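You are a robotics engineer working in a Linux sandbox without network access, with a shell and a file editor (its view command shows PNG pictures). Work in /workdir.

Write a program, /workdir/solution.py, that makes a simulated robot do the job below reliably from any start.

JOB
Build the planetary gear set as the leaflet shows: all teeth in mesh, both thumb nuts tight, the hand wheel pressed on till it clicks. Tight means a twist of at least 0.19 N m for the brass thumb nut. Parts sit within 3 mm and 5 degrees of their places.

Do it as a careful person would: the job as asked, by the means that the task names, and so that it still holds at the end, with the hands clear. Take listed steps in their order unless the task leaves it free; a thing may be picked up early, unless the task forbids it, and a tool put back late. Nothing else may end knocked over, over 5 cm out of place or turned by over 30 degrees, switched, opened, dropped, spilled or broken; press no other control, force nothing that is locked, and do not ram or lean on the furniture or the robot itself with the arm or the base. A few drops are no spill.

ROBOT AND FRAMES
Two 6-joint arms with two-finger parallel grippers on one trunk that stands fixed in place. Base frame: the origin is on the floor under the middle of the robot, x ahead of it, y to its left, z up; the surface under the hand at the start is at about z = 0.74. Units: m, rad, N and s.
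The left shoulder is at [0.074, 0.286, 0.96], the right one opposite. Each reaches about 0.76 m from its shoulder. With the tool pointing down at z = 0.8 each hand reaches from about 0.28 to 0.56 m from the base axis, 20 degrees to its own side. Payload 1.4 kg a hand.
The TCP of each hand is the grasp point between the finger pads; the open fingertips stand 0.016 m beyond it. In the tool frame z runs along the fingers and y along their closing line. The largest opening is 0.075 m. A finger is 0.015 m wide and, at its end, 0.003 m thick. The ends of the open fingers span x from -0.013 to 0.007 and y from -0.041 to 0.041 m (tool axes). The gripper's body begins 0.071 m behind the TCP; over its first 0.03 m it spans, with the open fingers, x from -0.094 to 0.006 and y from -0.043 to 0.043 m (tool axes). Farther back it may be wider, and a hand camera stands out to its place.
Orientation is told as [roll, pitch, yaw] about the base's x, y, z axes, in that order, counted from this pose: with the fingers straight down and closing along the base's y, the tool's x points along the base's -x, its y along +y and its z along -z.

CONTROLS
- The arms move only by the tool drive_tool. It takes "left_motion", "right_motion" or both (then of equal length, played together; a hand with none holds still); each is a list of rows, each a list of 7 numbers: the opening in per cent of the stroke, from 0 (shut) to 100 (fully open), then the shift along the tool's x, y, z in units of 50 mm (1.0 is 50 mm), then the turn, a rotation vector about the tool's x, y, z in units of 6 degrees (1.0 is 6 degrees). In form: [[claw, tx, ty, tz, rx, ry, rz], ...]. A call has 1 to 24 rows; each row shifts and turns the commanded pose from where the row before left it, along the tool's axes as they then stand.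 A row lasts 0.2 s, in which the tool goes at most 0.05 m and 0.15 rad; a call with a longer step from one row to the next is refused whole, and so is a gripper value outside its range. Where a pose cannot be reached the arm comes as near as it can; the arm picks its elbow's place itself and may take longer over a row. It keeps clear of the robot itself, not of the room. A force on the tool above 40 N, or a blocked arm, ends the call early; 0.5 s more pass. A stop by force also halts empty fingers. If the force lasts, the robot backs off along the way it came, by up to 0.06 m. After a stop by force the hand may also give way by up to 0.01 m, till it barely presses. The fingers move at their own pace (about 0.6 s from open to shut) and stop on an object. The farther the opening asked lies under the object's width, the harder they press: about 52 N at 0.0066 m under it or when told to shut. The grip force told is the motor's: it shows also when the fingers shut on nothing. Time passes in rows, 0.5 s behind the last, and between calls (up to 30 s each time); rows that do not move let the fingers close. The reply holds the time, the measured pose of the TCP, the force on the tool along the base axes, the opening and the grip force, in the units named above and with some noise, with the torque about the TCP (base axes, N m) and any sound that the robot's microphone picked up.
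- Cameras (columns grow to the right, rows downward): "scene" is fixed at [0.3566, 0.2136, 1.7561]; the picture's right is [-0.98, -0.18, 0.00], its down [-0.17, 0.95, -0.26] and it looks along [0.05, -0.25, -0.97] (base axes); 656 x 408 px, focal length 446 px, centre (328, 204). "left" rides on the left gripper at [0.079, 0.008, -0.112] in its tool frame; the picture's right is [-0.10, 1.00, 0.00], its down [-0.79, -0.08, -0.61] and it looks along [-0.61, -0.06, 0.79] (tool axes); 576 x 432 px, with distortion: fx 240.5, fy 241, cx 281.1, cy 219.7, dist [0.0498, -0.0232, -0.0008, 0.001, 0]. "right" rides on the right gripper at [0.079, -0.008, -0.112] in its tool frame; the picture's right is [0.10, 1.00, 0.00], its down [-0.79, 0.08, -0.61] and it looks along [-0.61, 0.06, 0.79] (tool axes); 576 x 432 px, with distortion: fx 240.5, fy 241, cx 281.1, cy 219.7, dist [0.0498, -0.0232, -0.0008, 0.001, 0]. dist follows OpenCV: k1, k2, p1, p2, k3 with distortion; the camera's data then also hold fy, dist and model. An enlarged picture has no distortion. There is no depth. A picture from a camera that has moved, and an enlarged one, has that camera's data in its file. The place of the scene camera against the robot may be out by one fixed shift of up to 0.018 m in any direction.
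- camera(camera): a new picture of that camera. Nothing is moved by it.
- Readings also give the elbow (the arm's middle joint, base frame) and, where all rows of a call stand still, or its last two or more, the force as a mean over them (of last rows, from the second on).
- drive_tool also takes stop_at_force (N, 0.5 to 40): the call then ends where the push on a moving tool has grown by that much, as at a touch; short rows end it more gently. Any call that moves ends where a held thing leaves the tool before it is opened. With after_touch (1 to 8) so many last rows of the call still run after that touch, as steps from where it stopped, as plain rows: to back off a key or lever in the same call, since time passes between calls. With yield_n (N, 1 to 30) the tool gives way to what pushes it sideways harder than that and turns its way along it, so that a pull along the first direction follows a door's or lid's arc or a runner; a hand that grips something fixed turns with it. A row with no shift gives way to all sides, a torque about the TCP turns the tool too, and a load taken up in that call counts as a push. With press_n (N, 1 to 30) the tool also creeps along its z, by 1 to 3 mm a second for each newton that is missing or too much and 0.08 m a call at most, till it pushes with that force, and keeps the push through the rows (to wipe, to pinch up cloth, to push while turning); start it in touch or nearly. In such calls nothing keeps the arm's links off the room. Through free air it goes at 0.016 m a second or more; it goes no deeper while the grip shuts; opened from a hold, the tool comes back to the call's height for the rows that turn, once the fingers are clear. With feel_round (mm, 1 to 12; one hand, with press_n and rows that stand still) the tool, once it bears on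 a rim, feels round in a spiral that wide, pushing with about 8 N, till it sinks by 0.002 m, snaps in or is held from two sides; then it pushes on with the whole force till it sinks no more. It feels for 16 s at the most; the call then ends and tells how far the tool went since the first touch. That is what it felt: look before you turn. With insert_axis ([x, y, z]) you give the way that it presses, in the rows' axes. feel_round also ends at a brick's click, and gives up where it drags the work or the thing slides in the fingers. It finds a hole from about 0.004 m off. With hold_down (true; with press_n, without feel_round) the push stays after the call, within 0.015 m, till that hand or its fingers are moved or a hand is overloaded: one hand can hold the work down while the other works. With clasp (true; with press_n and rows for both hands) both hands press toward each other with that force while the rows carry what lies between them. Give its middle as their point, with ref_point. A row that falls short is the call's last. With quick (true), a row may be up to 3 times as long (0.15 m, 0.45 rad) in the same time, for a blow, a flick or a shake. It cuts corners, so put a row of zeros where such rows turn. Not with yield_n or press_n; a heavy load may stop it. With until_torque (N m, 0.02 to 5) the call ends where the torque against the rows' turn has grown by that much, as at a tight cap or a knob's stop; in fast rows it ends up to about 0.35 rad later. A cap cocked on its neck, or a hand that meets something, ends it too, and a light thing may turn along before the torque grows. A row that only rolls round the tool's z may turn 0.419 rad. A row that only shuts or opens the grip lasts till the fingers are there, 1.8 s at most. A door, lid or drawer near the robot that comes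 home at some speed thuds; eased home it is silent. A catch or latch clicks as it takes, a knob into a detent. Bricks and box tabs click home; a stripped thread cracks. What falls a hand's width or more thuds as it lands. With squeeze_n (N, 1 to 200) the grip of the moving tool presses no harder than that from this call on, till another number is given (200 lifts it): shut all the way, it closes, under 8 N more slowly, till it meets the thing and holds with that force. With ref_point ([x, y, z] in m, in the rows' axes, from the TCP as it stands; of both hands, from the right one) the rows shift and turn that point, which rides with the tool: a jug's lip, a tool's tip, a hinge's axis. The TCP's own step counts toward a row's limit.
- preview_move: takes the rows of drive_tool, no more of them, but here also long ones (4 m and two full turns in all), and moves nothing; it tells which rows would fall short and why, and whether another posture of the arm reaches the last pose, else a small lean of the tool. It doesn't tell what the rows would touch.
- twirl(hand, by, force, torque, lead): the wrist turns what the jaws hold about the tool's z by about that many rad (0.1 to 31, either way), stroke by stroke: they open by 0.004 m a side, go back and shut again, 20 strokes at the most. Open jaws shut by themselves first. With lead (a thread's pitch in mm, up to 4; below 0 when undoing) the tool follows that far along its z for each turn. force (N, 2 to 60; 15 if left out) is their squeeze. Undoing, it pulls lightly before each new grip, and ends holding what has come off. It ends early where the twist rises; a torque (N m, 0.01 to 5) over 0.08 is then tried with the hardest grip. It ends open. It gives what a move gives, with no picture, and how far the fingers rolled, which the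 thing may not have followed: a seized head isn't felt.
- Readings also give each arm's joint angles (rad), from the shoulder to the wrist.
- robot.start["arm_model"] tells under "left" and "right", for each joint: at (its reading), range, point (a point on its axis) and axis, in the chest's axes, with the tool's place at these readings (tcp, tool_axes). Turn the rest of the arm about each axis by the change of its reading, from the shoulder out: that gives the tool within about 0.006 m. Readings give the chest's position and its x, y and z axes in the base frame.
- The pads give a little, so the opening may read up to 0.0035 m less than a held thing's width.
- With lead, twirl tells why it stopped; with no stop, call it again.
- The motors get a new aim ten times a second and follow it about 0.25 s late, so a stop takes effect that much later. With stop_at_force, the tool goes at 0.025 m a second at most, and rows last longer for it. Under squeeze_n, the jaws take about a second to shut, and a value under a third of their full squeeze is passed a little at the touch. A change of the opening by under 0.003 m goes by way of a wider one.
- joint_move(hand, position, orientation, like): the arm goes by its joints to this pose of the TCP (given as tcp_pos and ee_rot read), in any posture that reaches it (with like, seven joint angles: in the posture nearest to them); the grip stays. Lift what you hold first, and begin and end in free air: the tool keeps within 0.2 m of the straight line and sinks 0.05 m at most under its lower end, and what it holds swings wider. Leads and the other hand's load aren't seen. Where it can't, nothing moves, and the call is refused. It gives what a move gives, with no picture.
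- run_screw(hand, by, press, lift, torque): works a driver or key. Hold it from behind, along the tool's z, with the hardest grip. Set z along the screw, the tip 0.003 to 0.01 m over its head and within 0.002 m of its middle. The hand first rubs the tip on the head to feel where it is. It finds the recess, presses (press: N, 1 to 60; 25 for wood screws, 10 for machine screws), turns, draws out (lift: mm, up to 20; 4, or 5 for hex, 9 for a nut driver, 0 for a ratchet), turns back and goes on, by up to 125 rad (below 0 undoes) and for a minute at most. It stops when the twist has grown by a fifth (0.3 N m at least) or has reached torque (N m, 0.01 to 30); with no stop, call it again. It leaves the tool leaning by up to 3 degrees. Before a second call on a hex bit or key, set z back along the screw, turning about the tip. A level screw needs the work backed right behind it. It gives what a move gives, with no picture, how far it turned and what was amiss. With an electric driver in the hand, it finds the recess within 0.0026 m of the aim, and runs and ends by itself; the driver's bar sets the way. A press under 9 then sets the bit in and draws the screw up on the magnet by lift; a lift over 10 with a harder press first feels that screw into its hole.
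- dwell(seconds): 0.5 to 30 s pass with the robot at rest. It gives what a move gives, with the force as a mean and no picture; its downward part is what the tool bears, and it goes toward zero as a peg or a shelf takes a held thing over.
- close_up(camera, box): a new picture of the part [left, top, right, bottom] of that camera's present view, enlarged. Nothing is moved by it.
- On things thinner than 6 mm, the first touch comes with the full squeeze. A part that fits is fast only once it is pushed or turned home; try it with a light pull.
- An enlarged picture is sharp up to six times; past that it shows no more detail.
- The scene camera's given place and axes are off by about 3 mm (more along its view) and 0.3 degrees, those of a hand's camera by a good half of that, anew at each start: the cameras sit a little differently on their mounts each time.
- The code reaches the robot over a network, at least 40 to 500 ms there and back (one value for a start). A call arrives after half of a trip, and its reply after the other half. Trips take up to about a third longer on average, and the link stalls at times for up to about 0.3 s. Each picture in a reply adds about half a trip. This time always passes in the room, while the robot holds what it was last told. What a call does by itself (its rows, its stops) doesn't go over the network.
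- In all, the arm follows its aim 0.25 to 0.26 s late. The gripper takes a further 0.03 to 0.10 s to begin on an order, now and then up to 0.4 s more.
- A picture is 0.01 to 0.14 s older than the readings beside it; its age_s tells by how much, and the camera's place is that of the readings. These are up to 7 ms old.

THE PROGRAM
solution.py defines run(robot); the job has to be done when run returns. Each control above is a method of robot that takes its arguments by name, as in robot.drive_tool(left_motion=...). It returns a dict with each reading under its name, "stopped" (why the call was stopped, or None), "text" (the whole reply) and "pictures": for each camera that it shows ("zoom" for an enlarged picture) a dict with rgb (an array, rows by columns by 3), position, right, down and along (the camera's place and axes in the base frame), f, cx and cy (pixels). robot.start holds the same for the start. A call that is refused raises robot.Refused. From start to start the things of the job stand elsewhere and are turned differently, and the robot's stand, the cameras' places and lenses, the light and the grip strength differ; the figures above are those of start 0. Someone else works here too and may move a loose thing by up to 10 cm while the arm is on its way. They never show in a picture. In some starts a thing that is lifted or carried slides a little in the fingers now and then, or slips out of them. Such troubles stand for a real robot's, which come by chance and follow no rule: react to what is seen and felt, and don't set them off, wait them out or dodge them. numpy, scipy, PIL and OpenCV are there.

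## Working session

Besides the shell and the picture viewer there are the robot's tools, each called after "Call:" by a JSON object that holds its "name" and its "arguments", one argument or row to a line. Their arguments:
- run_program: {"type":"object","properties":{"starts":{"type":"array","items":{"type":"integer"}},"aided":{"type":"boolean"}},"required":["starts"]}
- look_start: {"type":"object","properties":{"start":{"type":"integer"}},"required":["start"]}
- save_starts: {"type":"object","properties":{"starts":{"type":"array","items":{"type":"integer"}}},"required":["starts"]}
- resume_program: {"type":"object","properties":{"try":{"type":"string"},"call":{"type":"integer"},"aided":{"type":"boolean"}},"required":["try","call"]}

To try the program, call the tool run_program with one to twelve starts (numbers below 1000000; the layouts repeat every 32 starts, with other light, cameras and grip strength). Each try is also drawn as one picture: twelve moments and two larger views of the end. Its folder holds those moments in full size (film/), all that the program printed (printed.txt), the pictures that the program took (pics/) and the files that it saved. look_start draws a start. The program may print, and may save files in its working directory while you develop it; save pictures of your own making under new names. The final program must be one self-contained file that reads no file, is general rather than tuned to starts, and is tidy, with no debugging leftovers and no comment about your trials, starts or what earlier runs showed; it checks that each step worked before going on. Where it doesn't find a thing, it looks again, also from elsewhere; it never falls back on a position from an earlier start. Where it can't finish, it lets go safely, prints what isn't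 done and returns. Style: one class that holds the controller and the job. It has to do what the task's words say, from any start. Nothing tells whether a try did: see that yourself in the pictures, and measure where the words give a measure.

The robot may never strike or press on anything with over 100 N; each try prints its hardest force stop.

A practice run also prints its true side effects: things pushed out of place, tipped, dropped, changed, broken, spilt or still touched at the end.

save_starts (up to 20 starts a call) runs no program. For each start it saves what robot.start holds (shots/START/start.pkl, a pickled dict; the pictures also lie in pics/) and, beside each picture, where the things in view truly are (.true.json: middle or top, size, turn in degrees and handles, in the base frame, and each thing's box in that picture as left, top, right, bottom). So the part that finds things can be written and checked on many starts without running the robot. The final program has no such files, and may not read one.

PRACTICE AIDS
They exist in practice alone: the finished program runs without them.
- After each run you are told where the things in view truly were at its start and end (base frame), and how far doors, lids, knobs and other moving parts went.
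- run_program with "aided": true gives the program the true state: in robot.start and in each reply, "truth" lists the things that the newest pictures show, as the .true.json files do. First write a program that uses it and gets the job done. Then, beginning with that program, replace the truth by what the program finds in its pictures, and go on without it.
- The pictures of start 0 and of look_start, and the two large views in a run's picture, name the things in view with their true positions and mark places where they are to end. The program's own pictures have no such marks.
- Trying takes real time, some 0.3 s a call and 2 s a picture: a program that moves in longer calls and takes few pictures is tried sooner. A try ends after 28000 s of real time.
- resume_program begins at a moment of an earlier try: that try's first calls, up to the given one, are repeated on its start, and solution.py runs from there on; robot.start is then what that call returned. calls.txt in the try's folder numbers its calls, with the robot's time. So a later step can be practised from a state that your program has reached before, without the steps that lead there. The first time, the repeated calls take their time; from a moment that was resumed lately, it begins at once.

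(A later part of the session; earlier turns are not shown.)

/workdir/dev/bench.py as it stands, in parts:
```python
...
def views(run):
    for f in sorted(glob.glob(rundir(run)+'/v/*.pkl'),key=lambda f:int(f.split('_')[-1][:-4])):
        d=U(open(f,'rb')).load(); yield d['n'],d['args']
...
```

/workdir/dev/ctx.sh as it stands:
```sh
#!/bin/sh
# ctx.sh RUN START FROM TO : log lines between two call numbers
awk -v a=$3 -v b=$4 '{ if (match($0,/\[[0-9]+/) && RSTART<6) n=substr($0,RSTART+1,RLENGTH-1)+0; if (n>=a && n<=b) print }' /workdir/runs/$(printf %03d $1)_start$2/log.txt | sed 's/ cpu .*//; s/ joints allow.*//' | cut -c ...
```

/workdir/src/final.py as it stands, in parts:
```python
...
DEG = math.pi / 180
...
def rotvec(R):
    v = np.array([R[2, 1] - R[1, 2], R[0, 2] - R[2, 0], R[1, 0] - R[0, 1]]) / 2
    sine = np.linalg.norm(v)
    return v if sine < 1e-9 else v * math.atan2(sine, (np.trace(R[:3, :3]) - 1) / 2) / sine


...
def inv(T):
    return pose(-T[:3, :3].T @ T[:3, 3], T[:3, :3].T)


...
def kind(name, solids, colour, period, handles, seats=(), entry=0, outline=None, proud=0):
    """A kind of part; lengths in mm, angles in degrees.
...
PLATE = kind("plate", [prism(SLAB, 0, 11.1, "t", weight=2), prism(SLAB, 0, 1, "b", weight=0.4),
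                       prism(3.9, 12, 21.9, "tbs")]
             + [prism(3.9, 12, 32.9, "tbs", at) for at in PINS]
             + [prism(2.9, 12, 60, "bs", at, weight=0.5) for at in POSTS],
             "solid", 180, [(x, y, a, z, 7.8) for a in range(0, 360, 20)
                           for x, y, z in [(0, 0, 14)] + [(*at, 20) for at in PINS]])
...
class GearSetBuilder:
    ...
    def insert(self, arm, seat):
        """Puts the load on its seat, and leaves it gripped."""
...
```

```bash
cd /workdir; for s in 0 1 2 3 4 5 7 9 10 11; do echo "== $s"; grep -E "\] (lower|pick)|TROUBLE" runs/020_start$s/log.txt | sed 's/ cpu .*//' | cut -c1-140 | grep -v "not where it was" | awk '/ pick /{p=$3" "$5" "$7" "$9; next} {print p" | "$0}' | head -24; done
```

```text
== 0
bridge tilt cost w | [81-83] lower left 2.6 err [0.2 0.  2.6] 0.3 lead [-0.2 -0.6 -8.6] F [-0.4, -1.3, 4.2]
sun left 0 0.5 | [143-147] lower left 11.4 err [ 3.1 -1.3 11.4] 0.6 lead [-1.5  1.1 -8.3] F [0.9, -0.6, 3.4]
sun left 0 0.5 | [164-167] lower left 1.2 err [-0.9 -0.2  1.2] 0.4 lead [-1.2 -1.8 -6.2] F [-0.3, 1.0, 2.0]
planet right 0 3.0 | [196-200] lower left -0.1 err [ 0.9  0.1 -0.1] 0.4 lead [-0.3 -1.9 -6.5] F [0.7, 1.0, 1.7]
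planet right 0 3.1 | [230-235] lower left -0.3 err [-0.   0.1 -0.3] 0.2 lead [-0.7 -0.6 -6.1] F [0.5, 0.7, 2.6]
planet right 40 8.0 | [259-261] lower left 1.6 err [2.5 2.1 1.6] 1.2 lead [-4.1 -1.5 -7.9] F [-0.6, -0.6, 1.1]
planet right 0 3.1 | [286-291] lower left -0.3 err [ 1.1  0.4 -0.3] 0.3 lead [ 0.2 -2.  -5.3] F [-0.7, -0.9, 3.2]
planet right 40 8.0 | [315-317] lower left 1.5 err [3.5 1.9 1.5] 1.1 lead [-4.7 -2.9 -7.1] F [-0.5, -0.3, 2.6]
planet right 0 3.4 | [343-347] lower left -0.1 err [ 0.1  1.6 -0.1] 0.4 lead [ 0.4 -1.4 -6.4] F [-1.8, -1.8, 2.7]
ring left 0 0.6 | [376-379] lower left -0.3 err [ 0.5  0.  -0.3] 0.2 lead [-0.6 -1.5 -5.6] F [0.1, -0.2, 2.1]
spacer left 0 3.2 | [413-421] lower left -2.3 err [ 1.2 -0.8 -2.3] 0.2 lead [-3.  -2.2 -2. ] F [0.4, -0.9, 0.2]
spacer left 20 7.7 | [449-458] lower left 0.2 err [ 0.1 -1.4  0.2] 0.6 lead [-4.5 -1.5 -4.7] F [-2.1, 2.3, 0.6]
bridge tilt cost w | [500-504] lower left -0.0 err [ 0.7  0.6 -0. ] 0.2 lead [ 0.  -0.7 -3.6] F [0.6, 0.6, 2.4]
thumb right 0 0.4 | [542-544] lower left 0.2 err [0.4 0.4 0.2] 0.3 lead [-1.9 -0.3 -4.6] F [0.6, -0.3, 2.6]
thumb right 40 8.0 | [922-924] lower left -0.1 err [ 0.2  2.4 -0.1] 0.4 lead [ 3.1 -0.7 -4.6] F [-0.6, -0.8, 1.6]
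thumb left 0 0.1 | [964-968] lower left 7.5 err [ 0.2 -2.   7.5] 0.6 lead [-4.5 -1.2 -7.6] F [1.9, -2.4, 3.7]
thumb left 0 0.1 | [980-984] lower left 7.0 err [-0.  -2.1  7. ] 0.7 lead [-4.7 -2.4 -7.3] F [2.0, -2.7, 3.0]
thumb left 0 0.1 | [998-1000] lower left 0.2 err [-0.7  0.3  0.2] 0.6 lead [-4.7 -4.7 -4.1] F [0.5, 1.5, -1.2]
== 1
bridge tilt cost w | [80-82] lower left 2.3 err [-0.1 -0.3  2.3] 0.4 lead [-0.4  0.5 -7.2] F [-0.1, 0.0, 5.7]
sun left 0 0.0 | [125-128] lower left -1.0 err [-0.   0.2 -1. ] 0.3 lead [-0.6  1.1 -4.4] F [-1.5, -0.3, 2.3]
planet right 0 3.1 | [157-162] lower left -0.2 err [-0.1  0.4 -0.2] 0.3 lead [-0.8  0.4 -3.9] F [0.2, -0.3, 2.4]
planet right 0 3.3 | [190-194] lower left 0.3 err [-0.3 -0.   0.3] 0.3 lead [ 1.8  0.3 -5.9] F [-0.1, 0.8, 1.6]
planet right 0 5.5 | [236-241] lower left 0.3 err [0.5 0.8 0.3] 0.7 lead [ 2.4 -2.3 -5.8] F [-1.1, 0.6, 2.8]
planet right 30 9.1 | [282-286] lower left 21.3 err [ 3.3  4.6 21.3] 1.5 lead [-2.  -3.9 -7.1] F [-0.4, -0.4, 1.9]
planet right 30 9.1 | [296-300] lower left 21.3 err [ 5.2  4.7 21.3] 1.5 lead [-1.7 -4.1 -7. ] F [0.0, -1.0, 1.1]
planet right 30 9.1 | [308-312] lower left 21.9 err [ 3.2  5.3 21.9] 1.9 lead [-2.5 -5.2 -8.4] F [1.1, -0.2, 1.7]
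planet right 30 9.1 | TROUBLE: the planet gear does not go on
planet right 30 9.1 | [323-325] lower left 2.1 err [3.5 2.3 2.1] 1.1 lead [-1.9 -3.  -5.7] F [-2.0, -1.2, 5.2]
planet left 0 3.5 | [349-353] lower left -1.1 err [ 0.4  0.5 -1.1] 0.4 lead [-0.6  0.8 -4. ] F [0.0, -0.3, 3.2]
ring left 0 0.5 | [382-386] lower left -0.8 err [ 0.2 -0.7 -0.8] 0.3 lead [ 0.4  0.9 -2.1] F [0.6, 0.3, 2.1]
ring left 0 0.5 | TROUBLE: the spacer sleeve cannot be made out in the fingers
ring left 0 0.5 | TROUBLE: the spacer sleeve cannot be made out in the fingers
ring left 0 0.5 | TROUBLE: the spacer sleeve cannot be made out in the fingers
ring left 0 0.5 | TROUBLE: the spacer sleeve cannot be made out in the fingers
ring left 0 0.5 | TROUBLE: the spacer sleeve cannot be made out in the fingers
ring left 0 0.5 | TROUBLE: the left arm fell short (stopped in row 9 (left hand): the held thing left the tool; the commanded pose is now the measured one)
ring left 0 0.5 | TROUBLE: the spacer sleeve has slipped out of the fingers
== 2
 | TROUBLE: the spacer sleeve cannot be made out in the fingers
 | [89-91] lower left 0.1 err [ 2.7 -1.4  0.1] 0.6 lead [-3.4  1.1 -6.5] F [0.1, 0.2, 4.8]
thumb right 0 0.1 | [112-114] lower left 1.4 err [ 0.8 -0.7  1.4] 0.6 lead [-0.6  1.3 -7.3] F [1.9, -0.3, 4.6]
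sun left 0 0.0 | [134-136] lower left 2.2 err [ 1.5 -0.1  2.2] 0.5 lead [-2.   2.8 -8.6] F [-0.4, -1.2, 2.6]
sun right 0 0.0 | [180-183] lower left 0.1 err [ 0.2 -0.4  0.1] 0.4 lead [-0.7 -0.1 -6.6] F [0.0, 1.0, 3.9]
planet right 0 3.0 | [213-217] lower left -0.8 err [ 0.4 -0.3 -0.8] 0.6 lead [-1.4  0.4 -6.3] F [-1.1, -1.2, 1.8]
planet right 0 3.0 | [248-252] lower left -0.7 err [ 0.7  0.  -0.7] 0.3 lead [-0.6  0.5 -5.4] F [-1.3, -0.5, 2.0]
planet right 0 3.1 | [278-282] lower left -0.4 err [-0.  -0.3 -0.4] 0.5 lead [-1.1  0.5 -6.5] F [-0.8, 0.3, 1.6]
planet right 0 3.4 | [315-322] lower left -0.2 err [ 1.5  1.5 -0.2] 0.7 lead [-2.5  0.8 -2.9] F [1.1, 1.2, 0.2]
ring left 0 0.3 | [365-367] lower left 0.6 err [-0.2 -0.7  0.6] 0.4 lead [-1.7  3.  -5. ] F [0.7, 0.2, 4.9]
ring left 0 0.2 | [412-414] lower left 0.7 err [-0.1 -0.7  0.7] 0.5 lead [-1.3  3.8 -4.7] F [-1.0, -1.2, 4.0]
ring left 0 0.2 | [451-453] lower left 0.8 err [-0.4  0.4  0.8] 0.5 lead [-0.3  1.5 -4.4] F [-0.1, -0.6, 5.1]
ring left 0 0.2 | [488-490] lower left 0.5 err [-0.9  0.2  0.5] 0.6 lead [ 0.   3.4 -4.9] F [0.5, -0.6, 3.7]
ring left 0 0.2 | [527-529] lower left 0.7 err [-0.6 -1.   0.7] 0.7 lead [-0.7  3.8 -4.5] F [-0.6, -0.5, 3.5]
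ring left 0 0.2 | [566-568] lower left 0.6 err [-0.8 -1.4  0.6] 0.7 lead [-0.2  4.8 -5.6] F [-0.8, 0.0, 4.4]
== 3
bridge tilt cost w | [82-84] lower left 3.4 err [0.2 0.3 3.4] 0.2 lead [-0.3 -1.1 -9.2] F [-0.4, 0.8, 4.6]
planet right 0 0.1 | [123-125] lower left 1.9 err [-0.7  0.6  1.9] 0.3 lead [-2.1 -2.  -8.4] F [0.5, 0.2, 3.6]
sun left 20 5.1 | [170-173] lower left -0.8 err [-0.8 -0.6 -0.8] 0.2 lead [ 2.4  0.1 -2.4] F [0.2, -0.5, 1.9]
planet right 0 3.0 | [206-210] lower left 0.4 err [ 0.  -0.2  0.4] 0.5 lead [-1.6 -2.8 -5.2] F [-2.0, -0.8, 3.3]
planet right 0 3.0 | [250-254] lower left 0.7 err [0.2 1.3 0.7] 0.2 lead [-1.  -1.9 -5.1] F [-1.4, -0.4, 2.4]
planet right 0 3.1 | [287-291] lower left 0.6 err [0.1 0.2 0.6] 0.5 lead [-0.9 -3.  -4.8] F [-1.2, 0.7, 2.1]
planet right 45 9.6 | [315-317] lower left 3.8 err [7.5 0.9 3.8] 2.1 lead [-9.1 -2.8 -8.9] F [-0.8, 0.8, 3.3]
planet right 0 3.0 | [353-357] lower left 0.6 err [0.4 0.6 0.6] 0.2 lead [-2.4 -2.7 -4.5] F [0.2, 0.0, 3.0]
ring left 10 3.3 | [398-402] lower left 11.4 err [ 1.5 -0.9 11.4] 0.4 lead [ 3.   1.4 -4.1] F [2.3, -2.2, 1.7]
ring left 10 3.3 | [424-429] lower left 9.8 err [-2.7  1.6  9.8] 1.4 lead [  2.7  -1.8 -11.6] F [-2.4, 1.8, 4.1]
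ring left 10 3.3 | [455-459] lower left 21.1 err [ 4.7 -4.7 21.1] 8.3 lead [-33.7  17.6 -42.4] F [0.4, 2.3, 12.1]
ring left 10 3.3 | TROUBLE: the ring gear does not go on
ring left 10 3.3 | [471-473] lower left 3.2 err [ 3.4 -2.1  3.2] 2.9 lead [-14.    5.8  -6.8] F [-1.2, 0.2, 3.6]
ring right 0 0.6 | [505-509] lower left 12.1 err [ 1.8  1.1 12.1] 0.7 lead [-1.9 -4.1 -7.3] F [1.4, -0.6, 4.1]
ring right 0 0.6 | [524-529] lower left 1.1 err [ 1.8 -0.1  1.1] 0.5 lead [-1.6 -3.8 -7.4] F [-0.3, 0.2, 3.3]
spacer left 0 3.7 | [572-576] lower left 48.0 err [ 2.5 -3.8 48. ] 3.2 lead [-13.    7.5  -2.6] F [0.5, -0.4, 2.1]
spacer left 0 3.7 | [599-603] lower left 47.4 err [ 1.4 -3.6 47.4] 3.0 lead [-13.3   6.8  -2.7] F [1.0, -1.0, 2.0]
spacer left 0 3.7 | [626-630] lower left 47.6 err [ 2.1 -1.7 47.6] 2.8 lead [-13.4   5.6  -4.3] F [0.7, -1.4, 2.6]
spacer left 0 3.7 | TROUBLE: the spacer sleeve does not go on
spacer left 0 3.7 | TROUBLE: the left arm fell short (None)
spacer left 0 3.7 | TROUBLE: the left arm fell short (None)
spacer left 0 3.7 | TROUBLE: the left arm fell short (None)
spacer left 0 3.7 | TROUBLE: the left arm fell short (None)
spacer left 0 3.7 | TROUBLE: the left arm fell short (None)
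== 4
planet right 0 0.0 | [82-84] lower left 2.1 err [0.4 0.4 2.1] 0.2 lead [ 0.9 -0.9 -5.5] F [-1.2, -0.6, 4.9]
bridge tilt cost w | [106-108] lower left 2.7 err [-0.2 -0.4  2.7] 0.5 lead [-1.3  0.7 -6.1] F [-0.9, 0.8, 3.5]
sun left 0 0.0 | [190-193] lower left -0.5 err [ 0.   0.2 -0.5] 0.3 lead [-1.  -0.1 -4.5] F [0.4, -0.5, 1.3]
planet right 0 3.4 | [232-236] lower left 0.1 err [1.1 0.4 0.1] 0.6 lead [-1.6 -0.1 -4.8] F [0.2, 0.2, 3.4]
planet right 0 3.5 | [271-277] lower left -0.4 err [-0.4 -0.3 -0.4] 0.2 lead [ 0.8  1.2 -1.9] F [-0.2, 0.1, 1.3]
planet right 20 7.0 | [314-318] lower left 0.2 err [-0.1 -0.6  0.2] 0.3 lead [ 1.4  1.  -4.3] F [0.2, 1.0, 2.0]
planet right 30 9.1 | [347-351] lower left 22.3 err [ 5.5  4.7 22.3] 2.0 lead [-4.8 -5.  -9.6] F [0.2, -0.4, 3.4]
planet right 30 9.1 | [369-373] lower left 22.1 err [ 5.4  4.  22.1] 1.7 lead [-4.  -4.  -8.3] F [0.8, 0.5, 1.4]
planet right 30 9.1 | [387-391] lower left 19.7 err [ 0.1 -0.6 19.7] 0.5 lead [ 0.7  1.3 -6.4] F [-2.0, -2.0, 2.7]
planet right 30 9.1 | TROUBLE: the planet gear does not go on
planet right 30 9.1 | [402-404] lower left 2.0 err [3.4 3.  2. ] 1.1 lead [-2.3 -2.3 -5.7] F [-0.9, -0.9, 4.5]
planet left 0 3.6 | [432-437] lower left -1.2 err [-0.7 -1.  -1.2] 0.3 lead [ 0.3  1.2 -4.3] F [-3.4, 3.1, 1.7]
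ring left 0 0.5 | [472-475] lower left -0.9 err [ 1.4 -0.3 -0.9] 0.3 lead [-0.1 -1.6 -3. ] F [-0.9, 0.6, 0.8]
ring left 0 0.5 | TROUBLE: the spacer sleeve cannot be made out in the fingers
ring left 0 0.5 | [502-504] lower left 0.4 err [-0.1  1.3  0.4] 0.6 lead [-2.5  0.2 -7.2] F [-0.6, 0.4, 3.9]
spacer left 0 3.2 | [541-552] lower left -3.0 err [ 2.   0.3 -3. ] 0.3 lead [-2.8 -0.1 -2. ] F [0.1, -0.7, 0.5]
spacer left 0 3.2 | TROUBLE: the spacer sleeve cannot be made out in the fingers
spacer left 0 3.2 | [580-582] lower left -0.1 err [ 0.  -0.7 -0.1] 0.3 lead [-1.1  2.1 -6.7] F [-1.0, 0.2, 4.7]
spacer left 0 3.2 | [607-614] lower left -2.7 err [-0.3 -0.8 -2.7] 0.5 lead [-0.9  1.1 -5.3] F [0.0, 0.9, 0.5]
bridge tilt cost w | [652-658] lower left 2.1 err [ 0.3 -0.5  2.1] 0.2 lead [ 2.7  2.  -2.5] F [-0.4, 0.7, 0.3]
bridge tilt cost w | [679-685] lower left 4.1 err [-0.2 -0.9  4.1] 0.4 lead [1.7 3.1 0.2] F [-0.3, 0.5, -0.3]
bridge tilt cost w | [693-700] lower left 1.3 err [ 0.4 -1.3  1.3] 0.6 lead [ 0.4  3.9 -3.6] F [1.6, 0.5, 1.5]
thumb right 0 0.1 | [730-732] lower left -0.2 err [-0.1 -0.3 -0.2] 0.2 lead [ 3.3 -0.1  0.4] F [0.0, 0.4, 0.9]
thumb right 30 6.4 | [1128-1131] lower left -0.6 err [ 0.5 -0.3 -0.6] 0.4 lead [ 2.   0.6 -5. ] F [-1.7, -1.3, 3.0]
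== 5
 | TROUBLE: the spacer sleeve cannot be made out in the fingers
 | [90-92] lower left 0.7 err [ 0.7 -0.8  0.7] 0.6 lead [ 0.7  3.  -7.3] F [2.7, -1.1, 1.8]
planet right 0 0.0 | [129-131] lower left 0.4 err [1.  1.1 0.4] 0.5 lead [-2.3 -0.8 -7.1] F [0.7, 0.2, 4.4]
bridge tilt cost w | [153-155] lower left 1.8 err [ 0.3 -1.2  1.8] 0.4 lead [-0.8  0.7 -9.3] F [-0.4, -0.6, 4.3]
sun left 0 0.2 | [223-226] lower left 0.3 err [-0.  -0.   0.3] 0.2 lead [ 1.6  0.7 -5.5] F [0.5, -0.4, 3.5]
planet right 0 3.0 | [267-272] lower left -1.2 err [-1.1  0.5 -1.2] 0.2 lead [-0.1  1.1 -3.5] F [-1.9, -0.5, -0.4]
planet right 0 3.1 | [309-313] lower left -1.9 err [ 0.1  0.5 -1.9] 0.3 lead [-1.1  1.5 -4.3] F [0.7, -0.4, 1.6]
planet right 0 3.1 | [345-349] lower left -1.8 err [ 0.1 -0.1 -1.8] 0.7 lead [-1.5  1.8 -5.4] F [-1.4, -0.8, 2.0]
planet right 0 3.2 | [386-390] lower left -1.6 err [-0.1  1.  -1.6] 0.3 lead [-0.6  0.3 -4.1] F [-0.6, 0.1, 2.1]
ring left 0 0.4 | [427-429] lower left 1.3 err [ 0.4 -0.2  1.3] 0.4 lead [ 0.8  2.2 -7.1] F [-0.1, 0.1, 3.0]
ring left 0 0.1 | [466-468] lower left 1.6 err [-0.3 -0.6  1.6] 0.3 lead [ 1.3  1.3 -7.7] F [-0.7, -1.1, 3.2]
ring left 0 0.1 | [503-505] lower left 1.2 err [-0.6 -0.8  1.2] 0.4 lead [ 1.5  2.1 -7.5] F [-1.1, 0.8, 5.3]
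ring left 0 0.1 | [545-547] lower left 1.6 err [-1.4 -0.7  1.6] 0.3 lead [ 1.3  1.  -7.8] F [-1.0, -0.7, 3.2]
ring left 0 0.1 | [583-585] lower left 1.7 err [-0.7  0.2  1.7] 0.5 lead [ 1.   0.4 -7.8] F [-0.8, -0.1, 4.3]
== 7
bridge tilt cost w | [82-84] lower left 1.0 err [-1.4  0.2  1. ] 0.4 lead [ 0.5 -1.  -5.8] F [0.1, 0.7, 4.0]
sun left 0 0.1 | [144-147] lower left -0.4 err [ 1.  -0.3 -0.4] 0.2 lead [ 1.4 -0.2 -0.5] F [0.3, -0.9, 0.9]
planet right 0 3.1 | [175-180] lower left -0.5 err [-0.2 -0.2 -0.5] 0.3 lead [-1.1  0.4 -5.9] F [-1.1, -1.9, 2.5]
planet right 0 3.1 | [206-210] lower left -0.6 err [ 0.7 -0.2 -0.6] 0.2 lead [ 0.5  0.1 -4.9] F [0.2, 0.1, 2.7]
planet right 0 3.1 | [239-243] lower left -1.3 err [ 0.2  0.2 -1.3] 0.2 lead [-1.7  1.3 -4.5] F [1.3, -0.4, 1.6]
planet right 0 3.5 | [283-289] lower left -0.7 err [ 0.3  0.5 -0.7] 0.2 lead [-0.4  0.1 -3.1] F [-0.1, 0.4, 0.5]
ring left 0 0.1 | [334-336] lower left 0.6 err [0.  1.1 0.6] 0.3 lead [-0.3  0.8 -5. ] F [-0.2, -0.4, 5.2]
ring left 0 0.1 | [388-390] lower left 0.6 err [-0.1 -0.5  0.6] 0.3 lead [ 1.9  1.4 -3.7] F [-0.6, 0.1, 3.4]
ring left 0 0.1 | [427-429] lower left 0.5 err [0.1 0.  0.5] 0.3 lead [ 1.8  2.  -2.6] F [-0.4, -0.4, 4.1]
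ring left 0 0.1 | [469-471] lower left 0.7 err [-0.4  0.   0.7] 0.4 lead [ 2.7  1.2 -2.4] F [-1.3, -0.4, 4.0]
ring left 0 0.1 | [511-513] lower left 0.4 err [-0.4 -0.2  0.4] 0.5 lead [ 2.1  0.5 -2.5] F [-2.1, 0.4, 3.3]
ring left 0 0.1 | [549-551] lower left 0.5 err [-0.9  1.   0.5] 0.4 lead [ 3.  -1.  -4.8] F [-1.2, 0.7, 5.6]
== 9
thumb right 0 0.1 | [82-84] lower left 2.2 err [ 0.  -0.8  2.2] 0.4 lead [-1.3 -0.2 -7.1] F [0.4, 0.6, 3.0]
sun right 0 0.1 | [117-119] lower left 2.5 err [-0.4 -0.2  2.5] 0.4 lead [ -1.2   0.7 -10.4] F [-0.5, -0.1, 6.8]
planet right 0 0.0 | [139-141] lower left 2.4 err [1.1 1.1 2.4] 0.5 lead [-1.   3.  -6.9] F [1.4, 0.1, 2.0]
planet right 0 0.3 | [163-165] lower left 1.8 err [-0.7 -1.6  1.8] 0.6 lead [ -1.4   0.7 -10. ] F [-1.8, 0.1, 5.4]
bridge tilt cost w | [185-187] lower left 3.3 err [ 4.5 -0.5  3.3] 1.1 lead [-3.7  1.4 -9.7] F [-1.7, -0.2, 2.6]
sun right 0 0.2 | [263-266] lower left 1.0 err [-0.3  0.9  1. ] 0.5 lead [-2.   1.6 -2.4] F [-0.8, -1.9, -0.9]
planet right 0 3.1 | [292-297] lower left -0.2 err [-0.4 -0.4 -0.2] 0.4 lead [ 0.3  1.6 -5.7] F [-0.5, -0.3, 2.9]
planet right 0 3.2 | [337-344] lower left -0.1 err [ 0.9 -0.1 -0.1] 0.2 lead [ 0.9  1.8 -2.6] F [1.2, 1.1, 2.5]
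planet right 0 3.4 | [378-383] lower left -0.6 err [ 1.2 -0.7 -0.6] 0.5 lead [-1.1  2.9 -4.7] F [0.0, -0.2, 3.1]
planet left 20 12.1 | [412-417] lower left -0.4 err [-0.1 -0.9 -0.4] 0.4 lead [-0.5 -0.1 -6.8] F [-0.8, 0.7, 2.9]
ring left 30 6.1 | [463-465] lower left 3.0 err [-0.7 -2.5  3. ] 0.3 lead [-1.5 -0.1 -7. ] F [0.6, 1.5, 1.6]
ring right 0 0.4 | [499-503] lower left 11.8 err [ 2.5  0.6 11.8] 0.6 lead [ 0.2  1.3 -8.5] F [-1.6, -0.5, 4.9]
ring right 0 0.4 | [523-526] lower left 0.1 err [ 0.9 -0.7  0.1] 0.3 lead [ 0.7  2.1 -3.2] F [0.1, 0.7, 1.8]
spacer left 30 9.0 | [557-564] lower left 24.1 err [ 0.2 -0.3 24.1] 0.7 lead [-0.8 -0.8 -1.6] F [0.5, 0.1, 0.2]
spacer left 30 9.0 | [582-590] lower left -1.1 err [ 0.2 -0.3 -1.1] 0.4 lead [-0.9 -1.6 -4.2] F [-2.0, 1.8, 4.9]
spacer left 30 9.1 | [633-641] lower left 13.7 err [ 0.5  0.4 13.7] 0.7 lead [ 0.5 -1.7  1.7] F [-0.8, 0.1, -0.8]
spacer left 30 9.1 | [650-661] lower left -0.8 err [ 0.7  0.1 -0.8] 0.3 lead [ 0.2 -0.5  1.6] F [-0.2, -0.8, 1.3]
bridge tilt cost w | [702-706] lower left 0.1 err [ 1.2 -1.   0.1] 0.7 lead [ 0.1  2.6 -4.6] F [1.4, -0.2, 2.4]
thumb right 0 0.2 | [748-750] lower left 0.8 err [-0.  -0.4  0.8] 0.2 lead [ 1.2  3.5 -5.4] F [-0.6, -0.4, 2.0]
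thumb right 0 0.4 | [1172-1174] lower left -0.2 err [ 1.2 -0.1 -0.2] 0.3 lead [ 1.2  0.3 -0.9] F [-1.3, 1.1, -1.0]
== 10
planet left 0 0.5 | [85-87] lower left 1.7 err [-0.2  0.2  1.7] 0.4 lead [-0.9  0.3 -8.2] F [-0.5, -0.4, 3.7]
bridge tilt cost w | [108-110] lower left 2.7 err [0.9 0.3 2.7] 0.5 lead [-2.4 -0.1 -7.4] F [-0.5, 0.8, 8.6]
sun left 0 0.1 | [183-187] lower left 11.1 err [ 1.  -1.5 11.1] 0.5 lead [-1.   2.9 -5.2] F [0.9, -0.8, 3.9]
sun left 0 0.1 | [200-204] lower left 1.0 err [-0.6  0.5  1. ] 0.3 lead [ 0.3  1.4 -2.5] F [1.1, -0.1, 2.7]
planet right 0 3.1 | [236-240] lower left -1.2 err [ 0.1  0.3 -1.2] 0.3 lead [ 2.  -0.8 -5.1] F [0.3, -0.7, 2.4]
planet right 0 3.0 | [270-274] lower left -1.3 err [ 0.2  0.5 -1.3] 0.4 lead [ 1.9 -1.5 -5.3] F [1.1, 0.1, 1.5]
planet left 0 3.1 | [317-321] lower left 21.2 err [ 1.9 -0.7 21.2] 0.3 lead [ 0.8  0.9 -4.6] F [1.1, -0.4, 3.2]
planet left 0 3.1 | [330-334] lower left -0.4 err [-0.4  0.3 -0.4] 0.5 lead [ 0.4  0.4 -5.1] F [1.3, -0.1, 2.8]
planet right 50 10.4 | [357-359] lower left 1.6 err [4.6 2.2 1.6] 1.7 lead [-4.9 -3.9 -8. ] F [-1.2, -0.3, 1.6]
planet right 0 3.4 | [397-402] lower left -0.5 err [-1.5 -0.2 -0.5] 0.3 lead [ 1.9 -0.3 -4.3] F [0.6, -0.8, 0.3]
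ring left 0 0.4 | [441-443] lower left 1.3 err [-0.1 -1.4  1.3] 0.4 lead [ 3.3  4.  -4.9] F [-2.9, 0.3, 2.8]
ring left 0 0.2 | [484-486] lower left 1.3 err [-0.6 -0.5  1.3] 0.3 lead [ 3.6  2.2 -5.7] F [-1.7, -0.1, 2.6]
ring left 0 0.2 | [528-530] lower left 1.4 err [-1.3 -0.1  1.4] 0.4 lead [ 1.5  3.  -6.8] F [-0.2, 0.2, 2.6]
ring left 0 0.2 | [572-574] lower left 2.1 err [-0.1 -0.7  2.1] 0.3 lead [ 3.2  4.  -6.5] F [-1.7, -0.3, 1.5]
ring left 0 0.2 | [618-620] lower left 1.8 err [-0.4 -0.4  1.8] 0.5 lead [ 3.6  3.4 -7.2] F [0.1, -0.1, 2.3]
ring left 0 0.2 | [658-660] lower left 1.9 err [-0.8  0.2  1.9] 0.6 lead [ 4.   3.7 -6.1] F [-0.3, -0.4, 2.3]
ring left 0 0.2 | [704-706] lower left 2.2 err [-0.4 -2.2  2.2] 1.0 lead [ 2.7  5.  -7.8] F [2.7, -1.1, 2.1]
== 11
bridge tilt cost w | [82-84] lower left 2.5 err [-0.3 -0.5  2.5] 0.4 lead [-0.2 -1.  -7.7] F [-1.3, -0.3, 5.7]
sun left 40 8.7 | [124-126] lower left -1.0 err [ 2.2 -0.4 -1. ] 0.8 lead [-2.5  0.8 -3.8] F [-1.0, -0.1, 0.1]
sun left 0 0.3 | [152-154] lower left 0.0 err [ 0.1 -0.1  0. ] 0.3 lead [-1.6 -0.6 -6.2] F [-0.2, 0.8, 0.9]
planet right 0 3.1 | [180-184] lower left 0.1 err [-0.4 -0.3  0.1] 0.3 lead [ 0.9 -0.9 -7.9] F [-0.4, 0.4, 2.8]
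planet right 0 3.1 | [215-222] lower left -0.3 err [ 0.1 -0.1 -0.3] 0.5 lead [ 2.  -0.7 -4.4] F [0.3, -0.2, 0.9]
planet right 0 3.1 | [250-254] lower left -0.8 err [ 0.3  0.3 -0.8] 0.5 lead [ 1.7 -0.9 -5.7] F [0.2, 0.7, 3.0]
planet right 0 3.7 | [289-293] lower left -1.2 err [ 0.6  0.2 -1.2] 0.3 lead [ 1.4 -0.8 -7.7] F [-0.2, 0.6, 2.4]
ring left 0 0.5 | [342-344] lower left -0.8 err [ 1.3 -1.1 -0.8] 0.6 lead [-0.9  2.4 -3.4] F [-1.0, -0.1, 3.2]
ring left 0 0.2 | [378-380] lower left -0.9 err [ 0.6 -0.3 -0.9] 0.6 lead [-0.9  3.4 -4.7] F [-0.8, 0.6, 2.6]
ring left 0 0.2 | [420-422] lower left -0.8 err [-0.4  0.  -0.8] 0.5 lead [-1.1  1.9 -5.3] F [-1.4, 0.8, 3.5]
ring left 0 0.2 | [462-464] lower left -0.5 err [ 0.  -0.1 -0.5] 0.7 lead [-0.8  3.1 -5.8] F [-0.8, 0.2, 3.6]
ring left 0 0.2 | [505-507] lower left -0.8 err [ 1.2  0.  -0.8] 0.7 lead [-1.7  1.6 -4.2] F [-0.8, 1.3, 2.8]
ring left 0 0.1 | [546-548] lower left -0.7 err [ 0.1  0.6 -0.7] 0.6 lead [-2.3  2.3 -5.6] F [0.0, -0.6, 3.8]
ring left 0 0.2 | [588-590] lower left -0.6 err [ 1.  -0.9 -0.6] 0.7 lead [-1.9  2.5 -4.8] F [-0.5, 0.2, 2.5]
```

```bash
cd /workdir; grep -h "!!" runs/020_start*/log.txt | grep -v "twist\|torque" | cut -c1-420 | head -30; sh dev/ctx.sh 20 3 380 470
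```

```text
   [442] !! stopped in row 9 (left hand): the held thing left the tool; the commanded pose is now the measured one | ["left joints allow a turn about the tool's z of: [2.094, -2.094]", 'stopped in row 9 (left hand): the held thing left the tool; the commanded pose is now the measured one']
   [424] !! None | ["left hand out of reach, approached as far as the arm can: row 1 (row 1: the arm can't take that pose from this posture; short by 0.004 m and 0.0 rad)", "left joints allow a turn about the tool's z of: [0.0, -1.396]"]
   [380] plate 0.97/314 d [ 1.6 -1.2  1.2] r [-0.  -0.2  0. ] at (402.5 -127.7 741.2 yaw 160.3 lean 0.2) TRUE [ 7.4  5.8 -1.2] tilt 0
[381-383] settle err [ 0.1 -0.5 -0.7] 0.4 lead [4.4 0.4 1.2]
   [384] ring gear 0.95/632 d [ 0.4  0.1 -0. ] r [ 0.1 -0.   0. ] at (402.8 -127.9 768.2 yaw -4.7 lean 0.6) TRUE [6.1 6.  0.1] tilt 1
   [385] plate 0.96/195 d [0.5 0.4 0.5] r [ 0.1 -0.1  0. ] at (403.0 -127.3 740.5 yaw 160.3 lean 0.2) TRUE [ 7.   5.3 -0.5] tilt 0
[385-388] settle err [-0.7  0.8 -0.8] 0.8 lead [ 5.1 -0.4  6. ]
   [389] ring gear 0.95/626 d [ 0.1 -0.1  0. ] r [0. 0. 0.] at (402.1 -126.3 767.1 yaw -4.6 lean 0.8) TRUE [6.8 6.4 0.1] tilt 1
   [390] plate 0.97/204 d [-0.3 -0.6  0.8] r [ 0.2 -0.1 -0. ] at (402.7 -127.9 740.8 yaw 160.3 lean 0.2) TRUE [ 7.2  5.9 -0.8] tilt 0
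[390-393] settle err [-0.1  0.9 -2.1] 0.5 lead [ 3.1 -1.   4.8]
   [394] ring gear 0.95/625 d [ 0.3  0.1 -0.4] r [0.1 0.  0. ] at (402.7 -126.8 765.9 yaw -4.7 lean 0.7) TRUE [7.2 6.9 0.3] tilt 1
   [395] plate 0.61/125 d [ 6.3 -2.6  0.8] r [ 0.  -0.  -0.1] at (409.0 -130.5 740.8 yaw 160.2 lean 0.0) TRUE [ 1.   8.5 -0.8] tilt 0
[395-398] settle err [-0.9  0.2 -1.6] 0.3 lead [4.5 0.6 2.8]
[398-402] lower left 11.4 err [ 1.5 -0.9 11.4] 0.4 lead [ 3.   1.4 -4.1] F [2.3, -2.2, 1.7]
   [405] ring gear 0.97/648 d [ 0.2 -0.3  0.1] r [-0.4  0.2  0.1] at (403.4 -127.5 813.7 yaw -4.9 lean 0.8) TRUE [7.5 7.4 0.5] tilt 1
   [406] plate 0.91/287 d [-7.2  1.3  0.2] r [0.1 0.  0.1] at (401.9 -129.2 740.2 yaw 160.3 lean 0.1) TRUE [ 8.1  7.2 -0.2] tilt 0
[407-410] settle err [ 0.5  0.3 -1.3] 0.4 lead [3.4 1.7 1.8]
   [411] ring gear 0.95/628 d [0.2 0.4 0.2] r [0.  0.1 0. ] at (402.3 -128.3 766.7 yaw -4.8 lean 0.3) TRUE [ 6.7  6.4 -0.4] tilt 1
   [412] plate 0.96/203 d [0.9 1.8 0.7] r [ 0.2 -0.1 -0. ] at (402.8 -127.4 740.7 yaw 160.3 lean 0.2) TRUE [ 7.2  5.3 -0.7] tilt 0
[412-414] settle err [ 0.1 -0.1  1.1] 0.6 lead [3.9 1.6 2.5]
   [415] ring gear 0.96/637 d [ 0.5  0.6 -0.2] r [ 0.1  0.  -0. ] at (403.1 -126.6 769.0 yaw -4.8 lean 0.5) TRUE [6.8 6.7 0.3] tilt 1
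   [416] plate 0.68/142 d [ 6.4 -3.1  0.8] r [-0.2 -0.1 -0.4] at (409.1 -130.5 740.8 yaw 159.8 lean 0.2) TRUE [ 0.9  8.7 -0.8] tilt 0
[416-419] settle err [-0.4  0.7 -3.3] 0.4 lead [4.1 1.5 2.8]
   [420] ring gear 0.95/631 d [ 0.1  0.2 -0.3] r [0.1 0.  0. ] at (408.5 -129.5 765.0 yaw -5.2 lean 0.6) TRUE [6.5 6.6 0.3] tilt 1
   [421] plate 0.48/85 d [ 8.5 -2.2  0.4] r [ 0.3 -0.2  0.5] at (417.6 -132.8 740.4 yaw 160.3 lean 0.3) TRUE [-7.7 10.7 -0.4] tilt 0
   [424] !! None | ["left hand out of reach, approached as far as the arm can: row 1 (row 1: the arm can't take that pose from this posture; short by 0.004 m and 0.0 rad)", "l
[421-424] settle err [-4.2  1.9  0.5] 2.3 lead [0. 0. 0.]
[424-429] lower left 9.8 err [-2.7  1.6  9.8] 1.4 lead [  2.7  -1.8 -11.6] F [-2.4, 1.8, 4.1]
   [432] ring gear 0.97/636 d [-0.7  0.   0.6] r [-0.6  1.4 -0.4] at (417.6 -125.9 817.2 yaw -4.7 lean 1.8) TRUE [7.4 6.6 0. ] tilt 2
   [433] plate 0.79/274 d [-15.3   3.9   0. ] r [0.1 0.  0.1] at (402.2 -128.9 740.0 yaw 160.4 lean 0.1) TRUE [ 7.7  6.8 -0. ] tilt 0
[434-437] settle err [ 5.8 -2.   6.3] 6.7 lead [-31.4   9.8 -24.6]
   [438] ring gear 0.98/639 d [-0.7 -0.   1.1] r [-1.   2.2  0.2] at (411.3 -132.9 780.1 yaw -3.0 lean 5.9) TRUE [10.2  8.   1.2] tilt 6
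   [439] plate 0.97/175 d [-3.7 -0.5 -0.4] r [-0.  -0.2 -0.3] at (398.6 -129.4 739.6 yaw 160.0 lean 0.2) TRUE [11.3  7.5  0.4] tilt 0
[440-443] settle err [ 5.5 -2.6  7.5] 7.2 lead [-31.3  13.  -27.9]
   [444] ring gear 0.97/631 d [-0.4 -0.1  0.2] r [-0.   1.1 -0. ] at (407.8 -134.3 780.1 yaw -3.5 lean 6.1) TRUE [10.   8.5  1.2] tilt 6
   [445] plate 0.99/206 d [ 0.8 -0.2 -0.8] r [ 0.  -0.2 -0. ] at (399.4 -129.7 739.2 yaw 160.0 lean 0.3) TRUE [10.5  7.7  0.8] tilt 0
[446-449] settle err [ 5.3 -2.9  7.4] 6.8 lead [-28.7  13.8 -28.4]
   [450] ring gear 0.97/626 d [-0.1 -0.1  0.3] r [0.1 1.2 0.1] at (407.7 -134.9 780.1 yaw -3.9 lean 5.7) TRUE [9.9 8.  1.2] tilt 6
   [451] plate 1.00/206 d [ 0.4  0.3 -0.8] r [-0.  -0.2  0. ] at (399.8 -129.4 739.2 yaw 160.0 lean 0.2) TRUE [10.1  7.4  0.8] tilt 0
[452-455] settle err [ 5.4 -2.9  7.6] 6.9 lead [-28.8  12.8 -27.6]
[455-459] lower left 21.1 err [ 4.7 -4.7 21.1] 8.3 lead [-33.7  17.6 -42.4] F [0.4, 2.3, 12.1]
TROUBLE: the ring gear does not go on
STATE 462 t 669.9 14:25:08
[462-467] survey (399.8 -129.4 740.0 yaw 160.0 lean 0.0) th(454,-348|1.00) th(331,-239|1.00) ha(595,-215|0.99) sp(624,91|0.93) sp(392,320|0.90) br(382,140|0.79)
[467-467] free_spot ring gear (460.0 40.0 740.0 yaw -20.0 lean 0.0)
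   [470] ring gear 0.96/625 d [-1.   1.4 -1.2] r [1.8 5.1 0.1] at (467.6 38.6 813.6 yaw -19.3 lean 3.6) TRUE [6.9 6.8 0.7] tilt 4
```

```bash
cd /workdir; cat > dev/slides.py <<'E'
import sys; sys.path.insert(0,'/workdir/dev')
from bench import *
for run in sys.argv[1:]:
    prev=None
    for n,(thing,sigma,reach,_,others,r) in views(run):
        if sigma[0]==2:
            d=(r.pose-thing.pose)[:3,3]*1e3; a=rotvec(inv(thing.pose)@r.pose)/DEG
            first=prev is None
            if np.linalg.norm(d)>(3 if first else 1.8) or np.hypot(*a[:2])>2.5 or r.share<0.6: print(run,n,thing.kind.name,'FIRST' if first else '',d,a,f'{r.share:.2f}/{r.count}')
            prev=n
        elif thing.kind is not PLATE: prev=None
E
python3 dev/slides.py 20:0 20:1 20:2 20:3 20:4 20:5 20:7 20:9 20:10 20:11
```

```text
20:0 80 bridge  [-1.7 -0.1  1.4] [0.4 0.9 0.2] 0.96/220
20:0 369 ring gear FIRST [ 0.5 -3.8  0.7] [ 0.8  0.2 -2. ] 0.88/634
20:1 373 ring gear FIRST [ 2.3 -2.1  0.4] [ 0.6  0.1 -2.2] 0.91/657
20:1 407 spacer sleeve FIRST [ 0.5  0.1 -0. ] [ 0.2 -0.7  0. ] 0.56/25
20:1 415 spacer sleeve  [1.6 0.2 0. ] [ 0.4 -0.6  0. ] 0.44/24
20:1 423 spacer sleeve  [1.7 0.5 0.1] [ 0.6 -0.5 -0. ] 0.43/24
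20:1 431 spacer sleeve  [1.5 0.2 0.1] [ 0.4 -0.3  0. ] 0.37/21
20:1 439 spacer sleeve  [ 3.3 -0.8  0.1] [-1.6  0.7 -0. ] 0.34/21
20:2 432 ring gear FIRST [ 2.7 -1.4 -0. ] [ 0.4 -0.1 -2.8] 0.89/661
20:2 508 ring gear FIRST [ 2.9 -0.5  0.3] [ 0.6 -0.  -2.7] 0.88/665
20:2 586 ring gear FIRST [ 2.7 -1.6  0.5] [ 0.6 -0.1 -3.3] 0.88/654
20:3 314 planet gear  [-1.9 -0.7  0.3] [-0.2  0.3 -0.2] 0.75/164
20:3 470 ring gear  [-1.   1.4 -1.2] [1.8 5.1 0.1] 0.96/625
20:3 549 spacer sleeve FIRST [-2.3 -0.4  0.4] [-0.2  4.6 -0. ] 0.83/50
20:3 551 spacer sleeve  [ 1.9  0.1 -0.1] [-0.4 -3.8 -0. ] 0.98/51
20:4 105 bridge  [-1.  -0.9  1.4] [ 0.2  0.9 -0. ] 0.96/215
20:4 381 planet gear  [ 1.4 -1.2 -0.1] [-0.  -0.1 -0.2] 0.84/166
20:4 458 ring gear FIRST [3.3 1.  0.1] [-0.4 -0.1  3.3] 0.93/608
20:4 571 spacer sleeve FIRST [ 5.3 -4.9  0.1] [ 0.4  1.4 -0. ] 0.17/8
20:5 79 spacer sleeve FIRST [-0.3 -0.8 -0. ] [ 0.5  0.5 -0. ] 0.51/24
20:5 426 ring gear  [-1.6  0.2 -0.5] [-0.   3.3  0. ] 0.88/632
20:5 447 ring gear FIRST [ 3.1 -0.2 -0.4] [ 0.3 -0.  -2.5] 0.89/648
20:7 530 ring gear FIRST [ 2.9 -1.6 -0.3] [ 0.4 -0.  -2.8] 0.90/651
20:7 567 ring gear FIRST [ 2.8 -1.3 -0.1] [ 0.5 -0.1 -2.5] 0.89/643
20:10 638 ring gear FIRST [ 2.6 -2.   0.4] [ 0.5 -0.1 -2.9] 0.88/641
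20:10 679 ring gear FIRST [ 2.8 -1.6  0.1] [ 0.4 -0.1 -2.9] 0.89/646
20:11 314 ring gear FIRST [ 0.2 -5.3  0.2] [ 0.6  0.2 -3. ] 0.91/643
20:11 360 ring gear FIRST [ 2.2 -2.2 -0.2] [ 0.2 -0.2 -2. ] 0.89/652
20:11 397 ring gear FIRST [ 3.4 -2.1  0.2] [ 0.6 -0.2 -3.3] 0.89/644
20:11 440 ring gear FIRST [ 2.5 -2.9  0. ] [ 0.5 -0.2 -2.8] 0.88/642
20:11 482 ring gear FIRST [ 2.3 -2.8 -0. ] [ 0.3 -0.  -3.2] 0.89/647
20:11 523 ring gear FIRST [ 2.4 -2.6 -0. ] [ 0.6 -0.2 -2.9] 0.90/651
20:11 564 ring gear FIRST [ 2.7 -2.6  0.4] [ 0.8 -0.1 -3.2] 0.92/663
20:11 608 ring gear FIRST [ 3.1 -1.9  0.2] [ 0.7 -0.1 -3.5] 0.88/655
```

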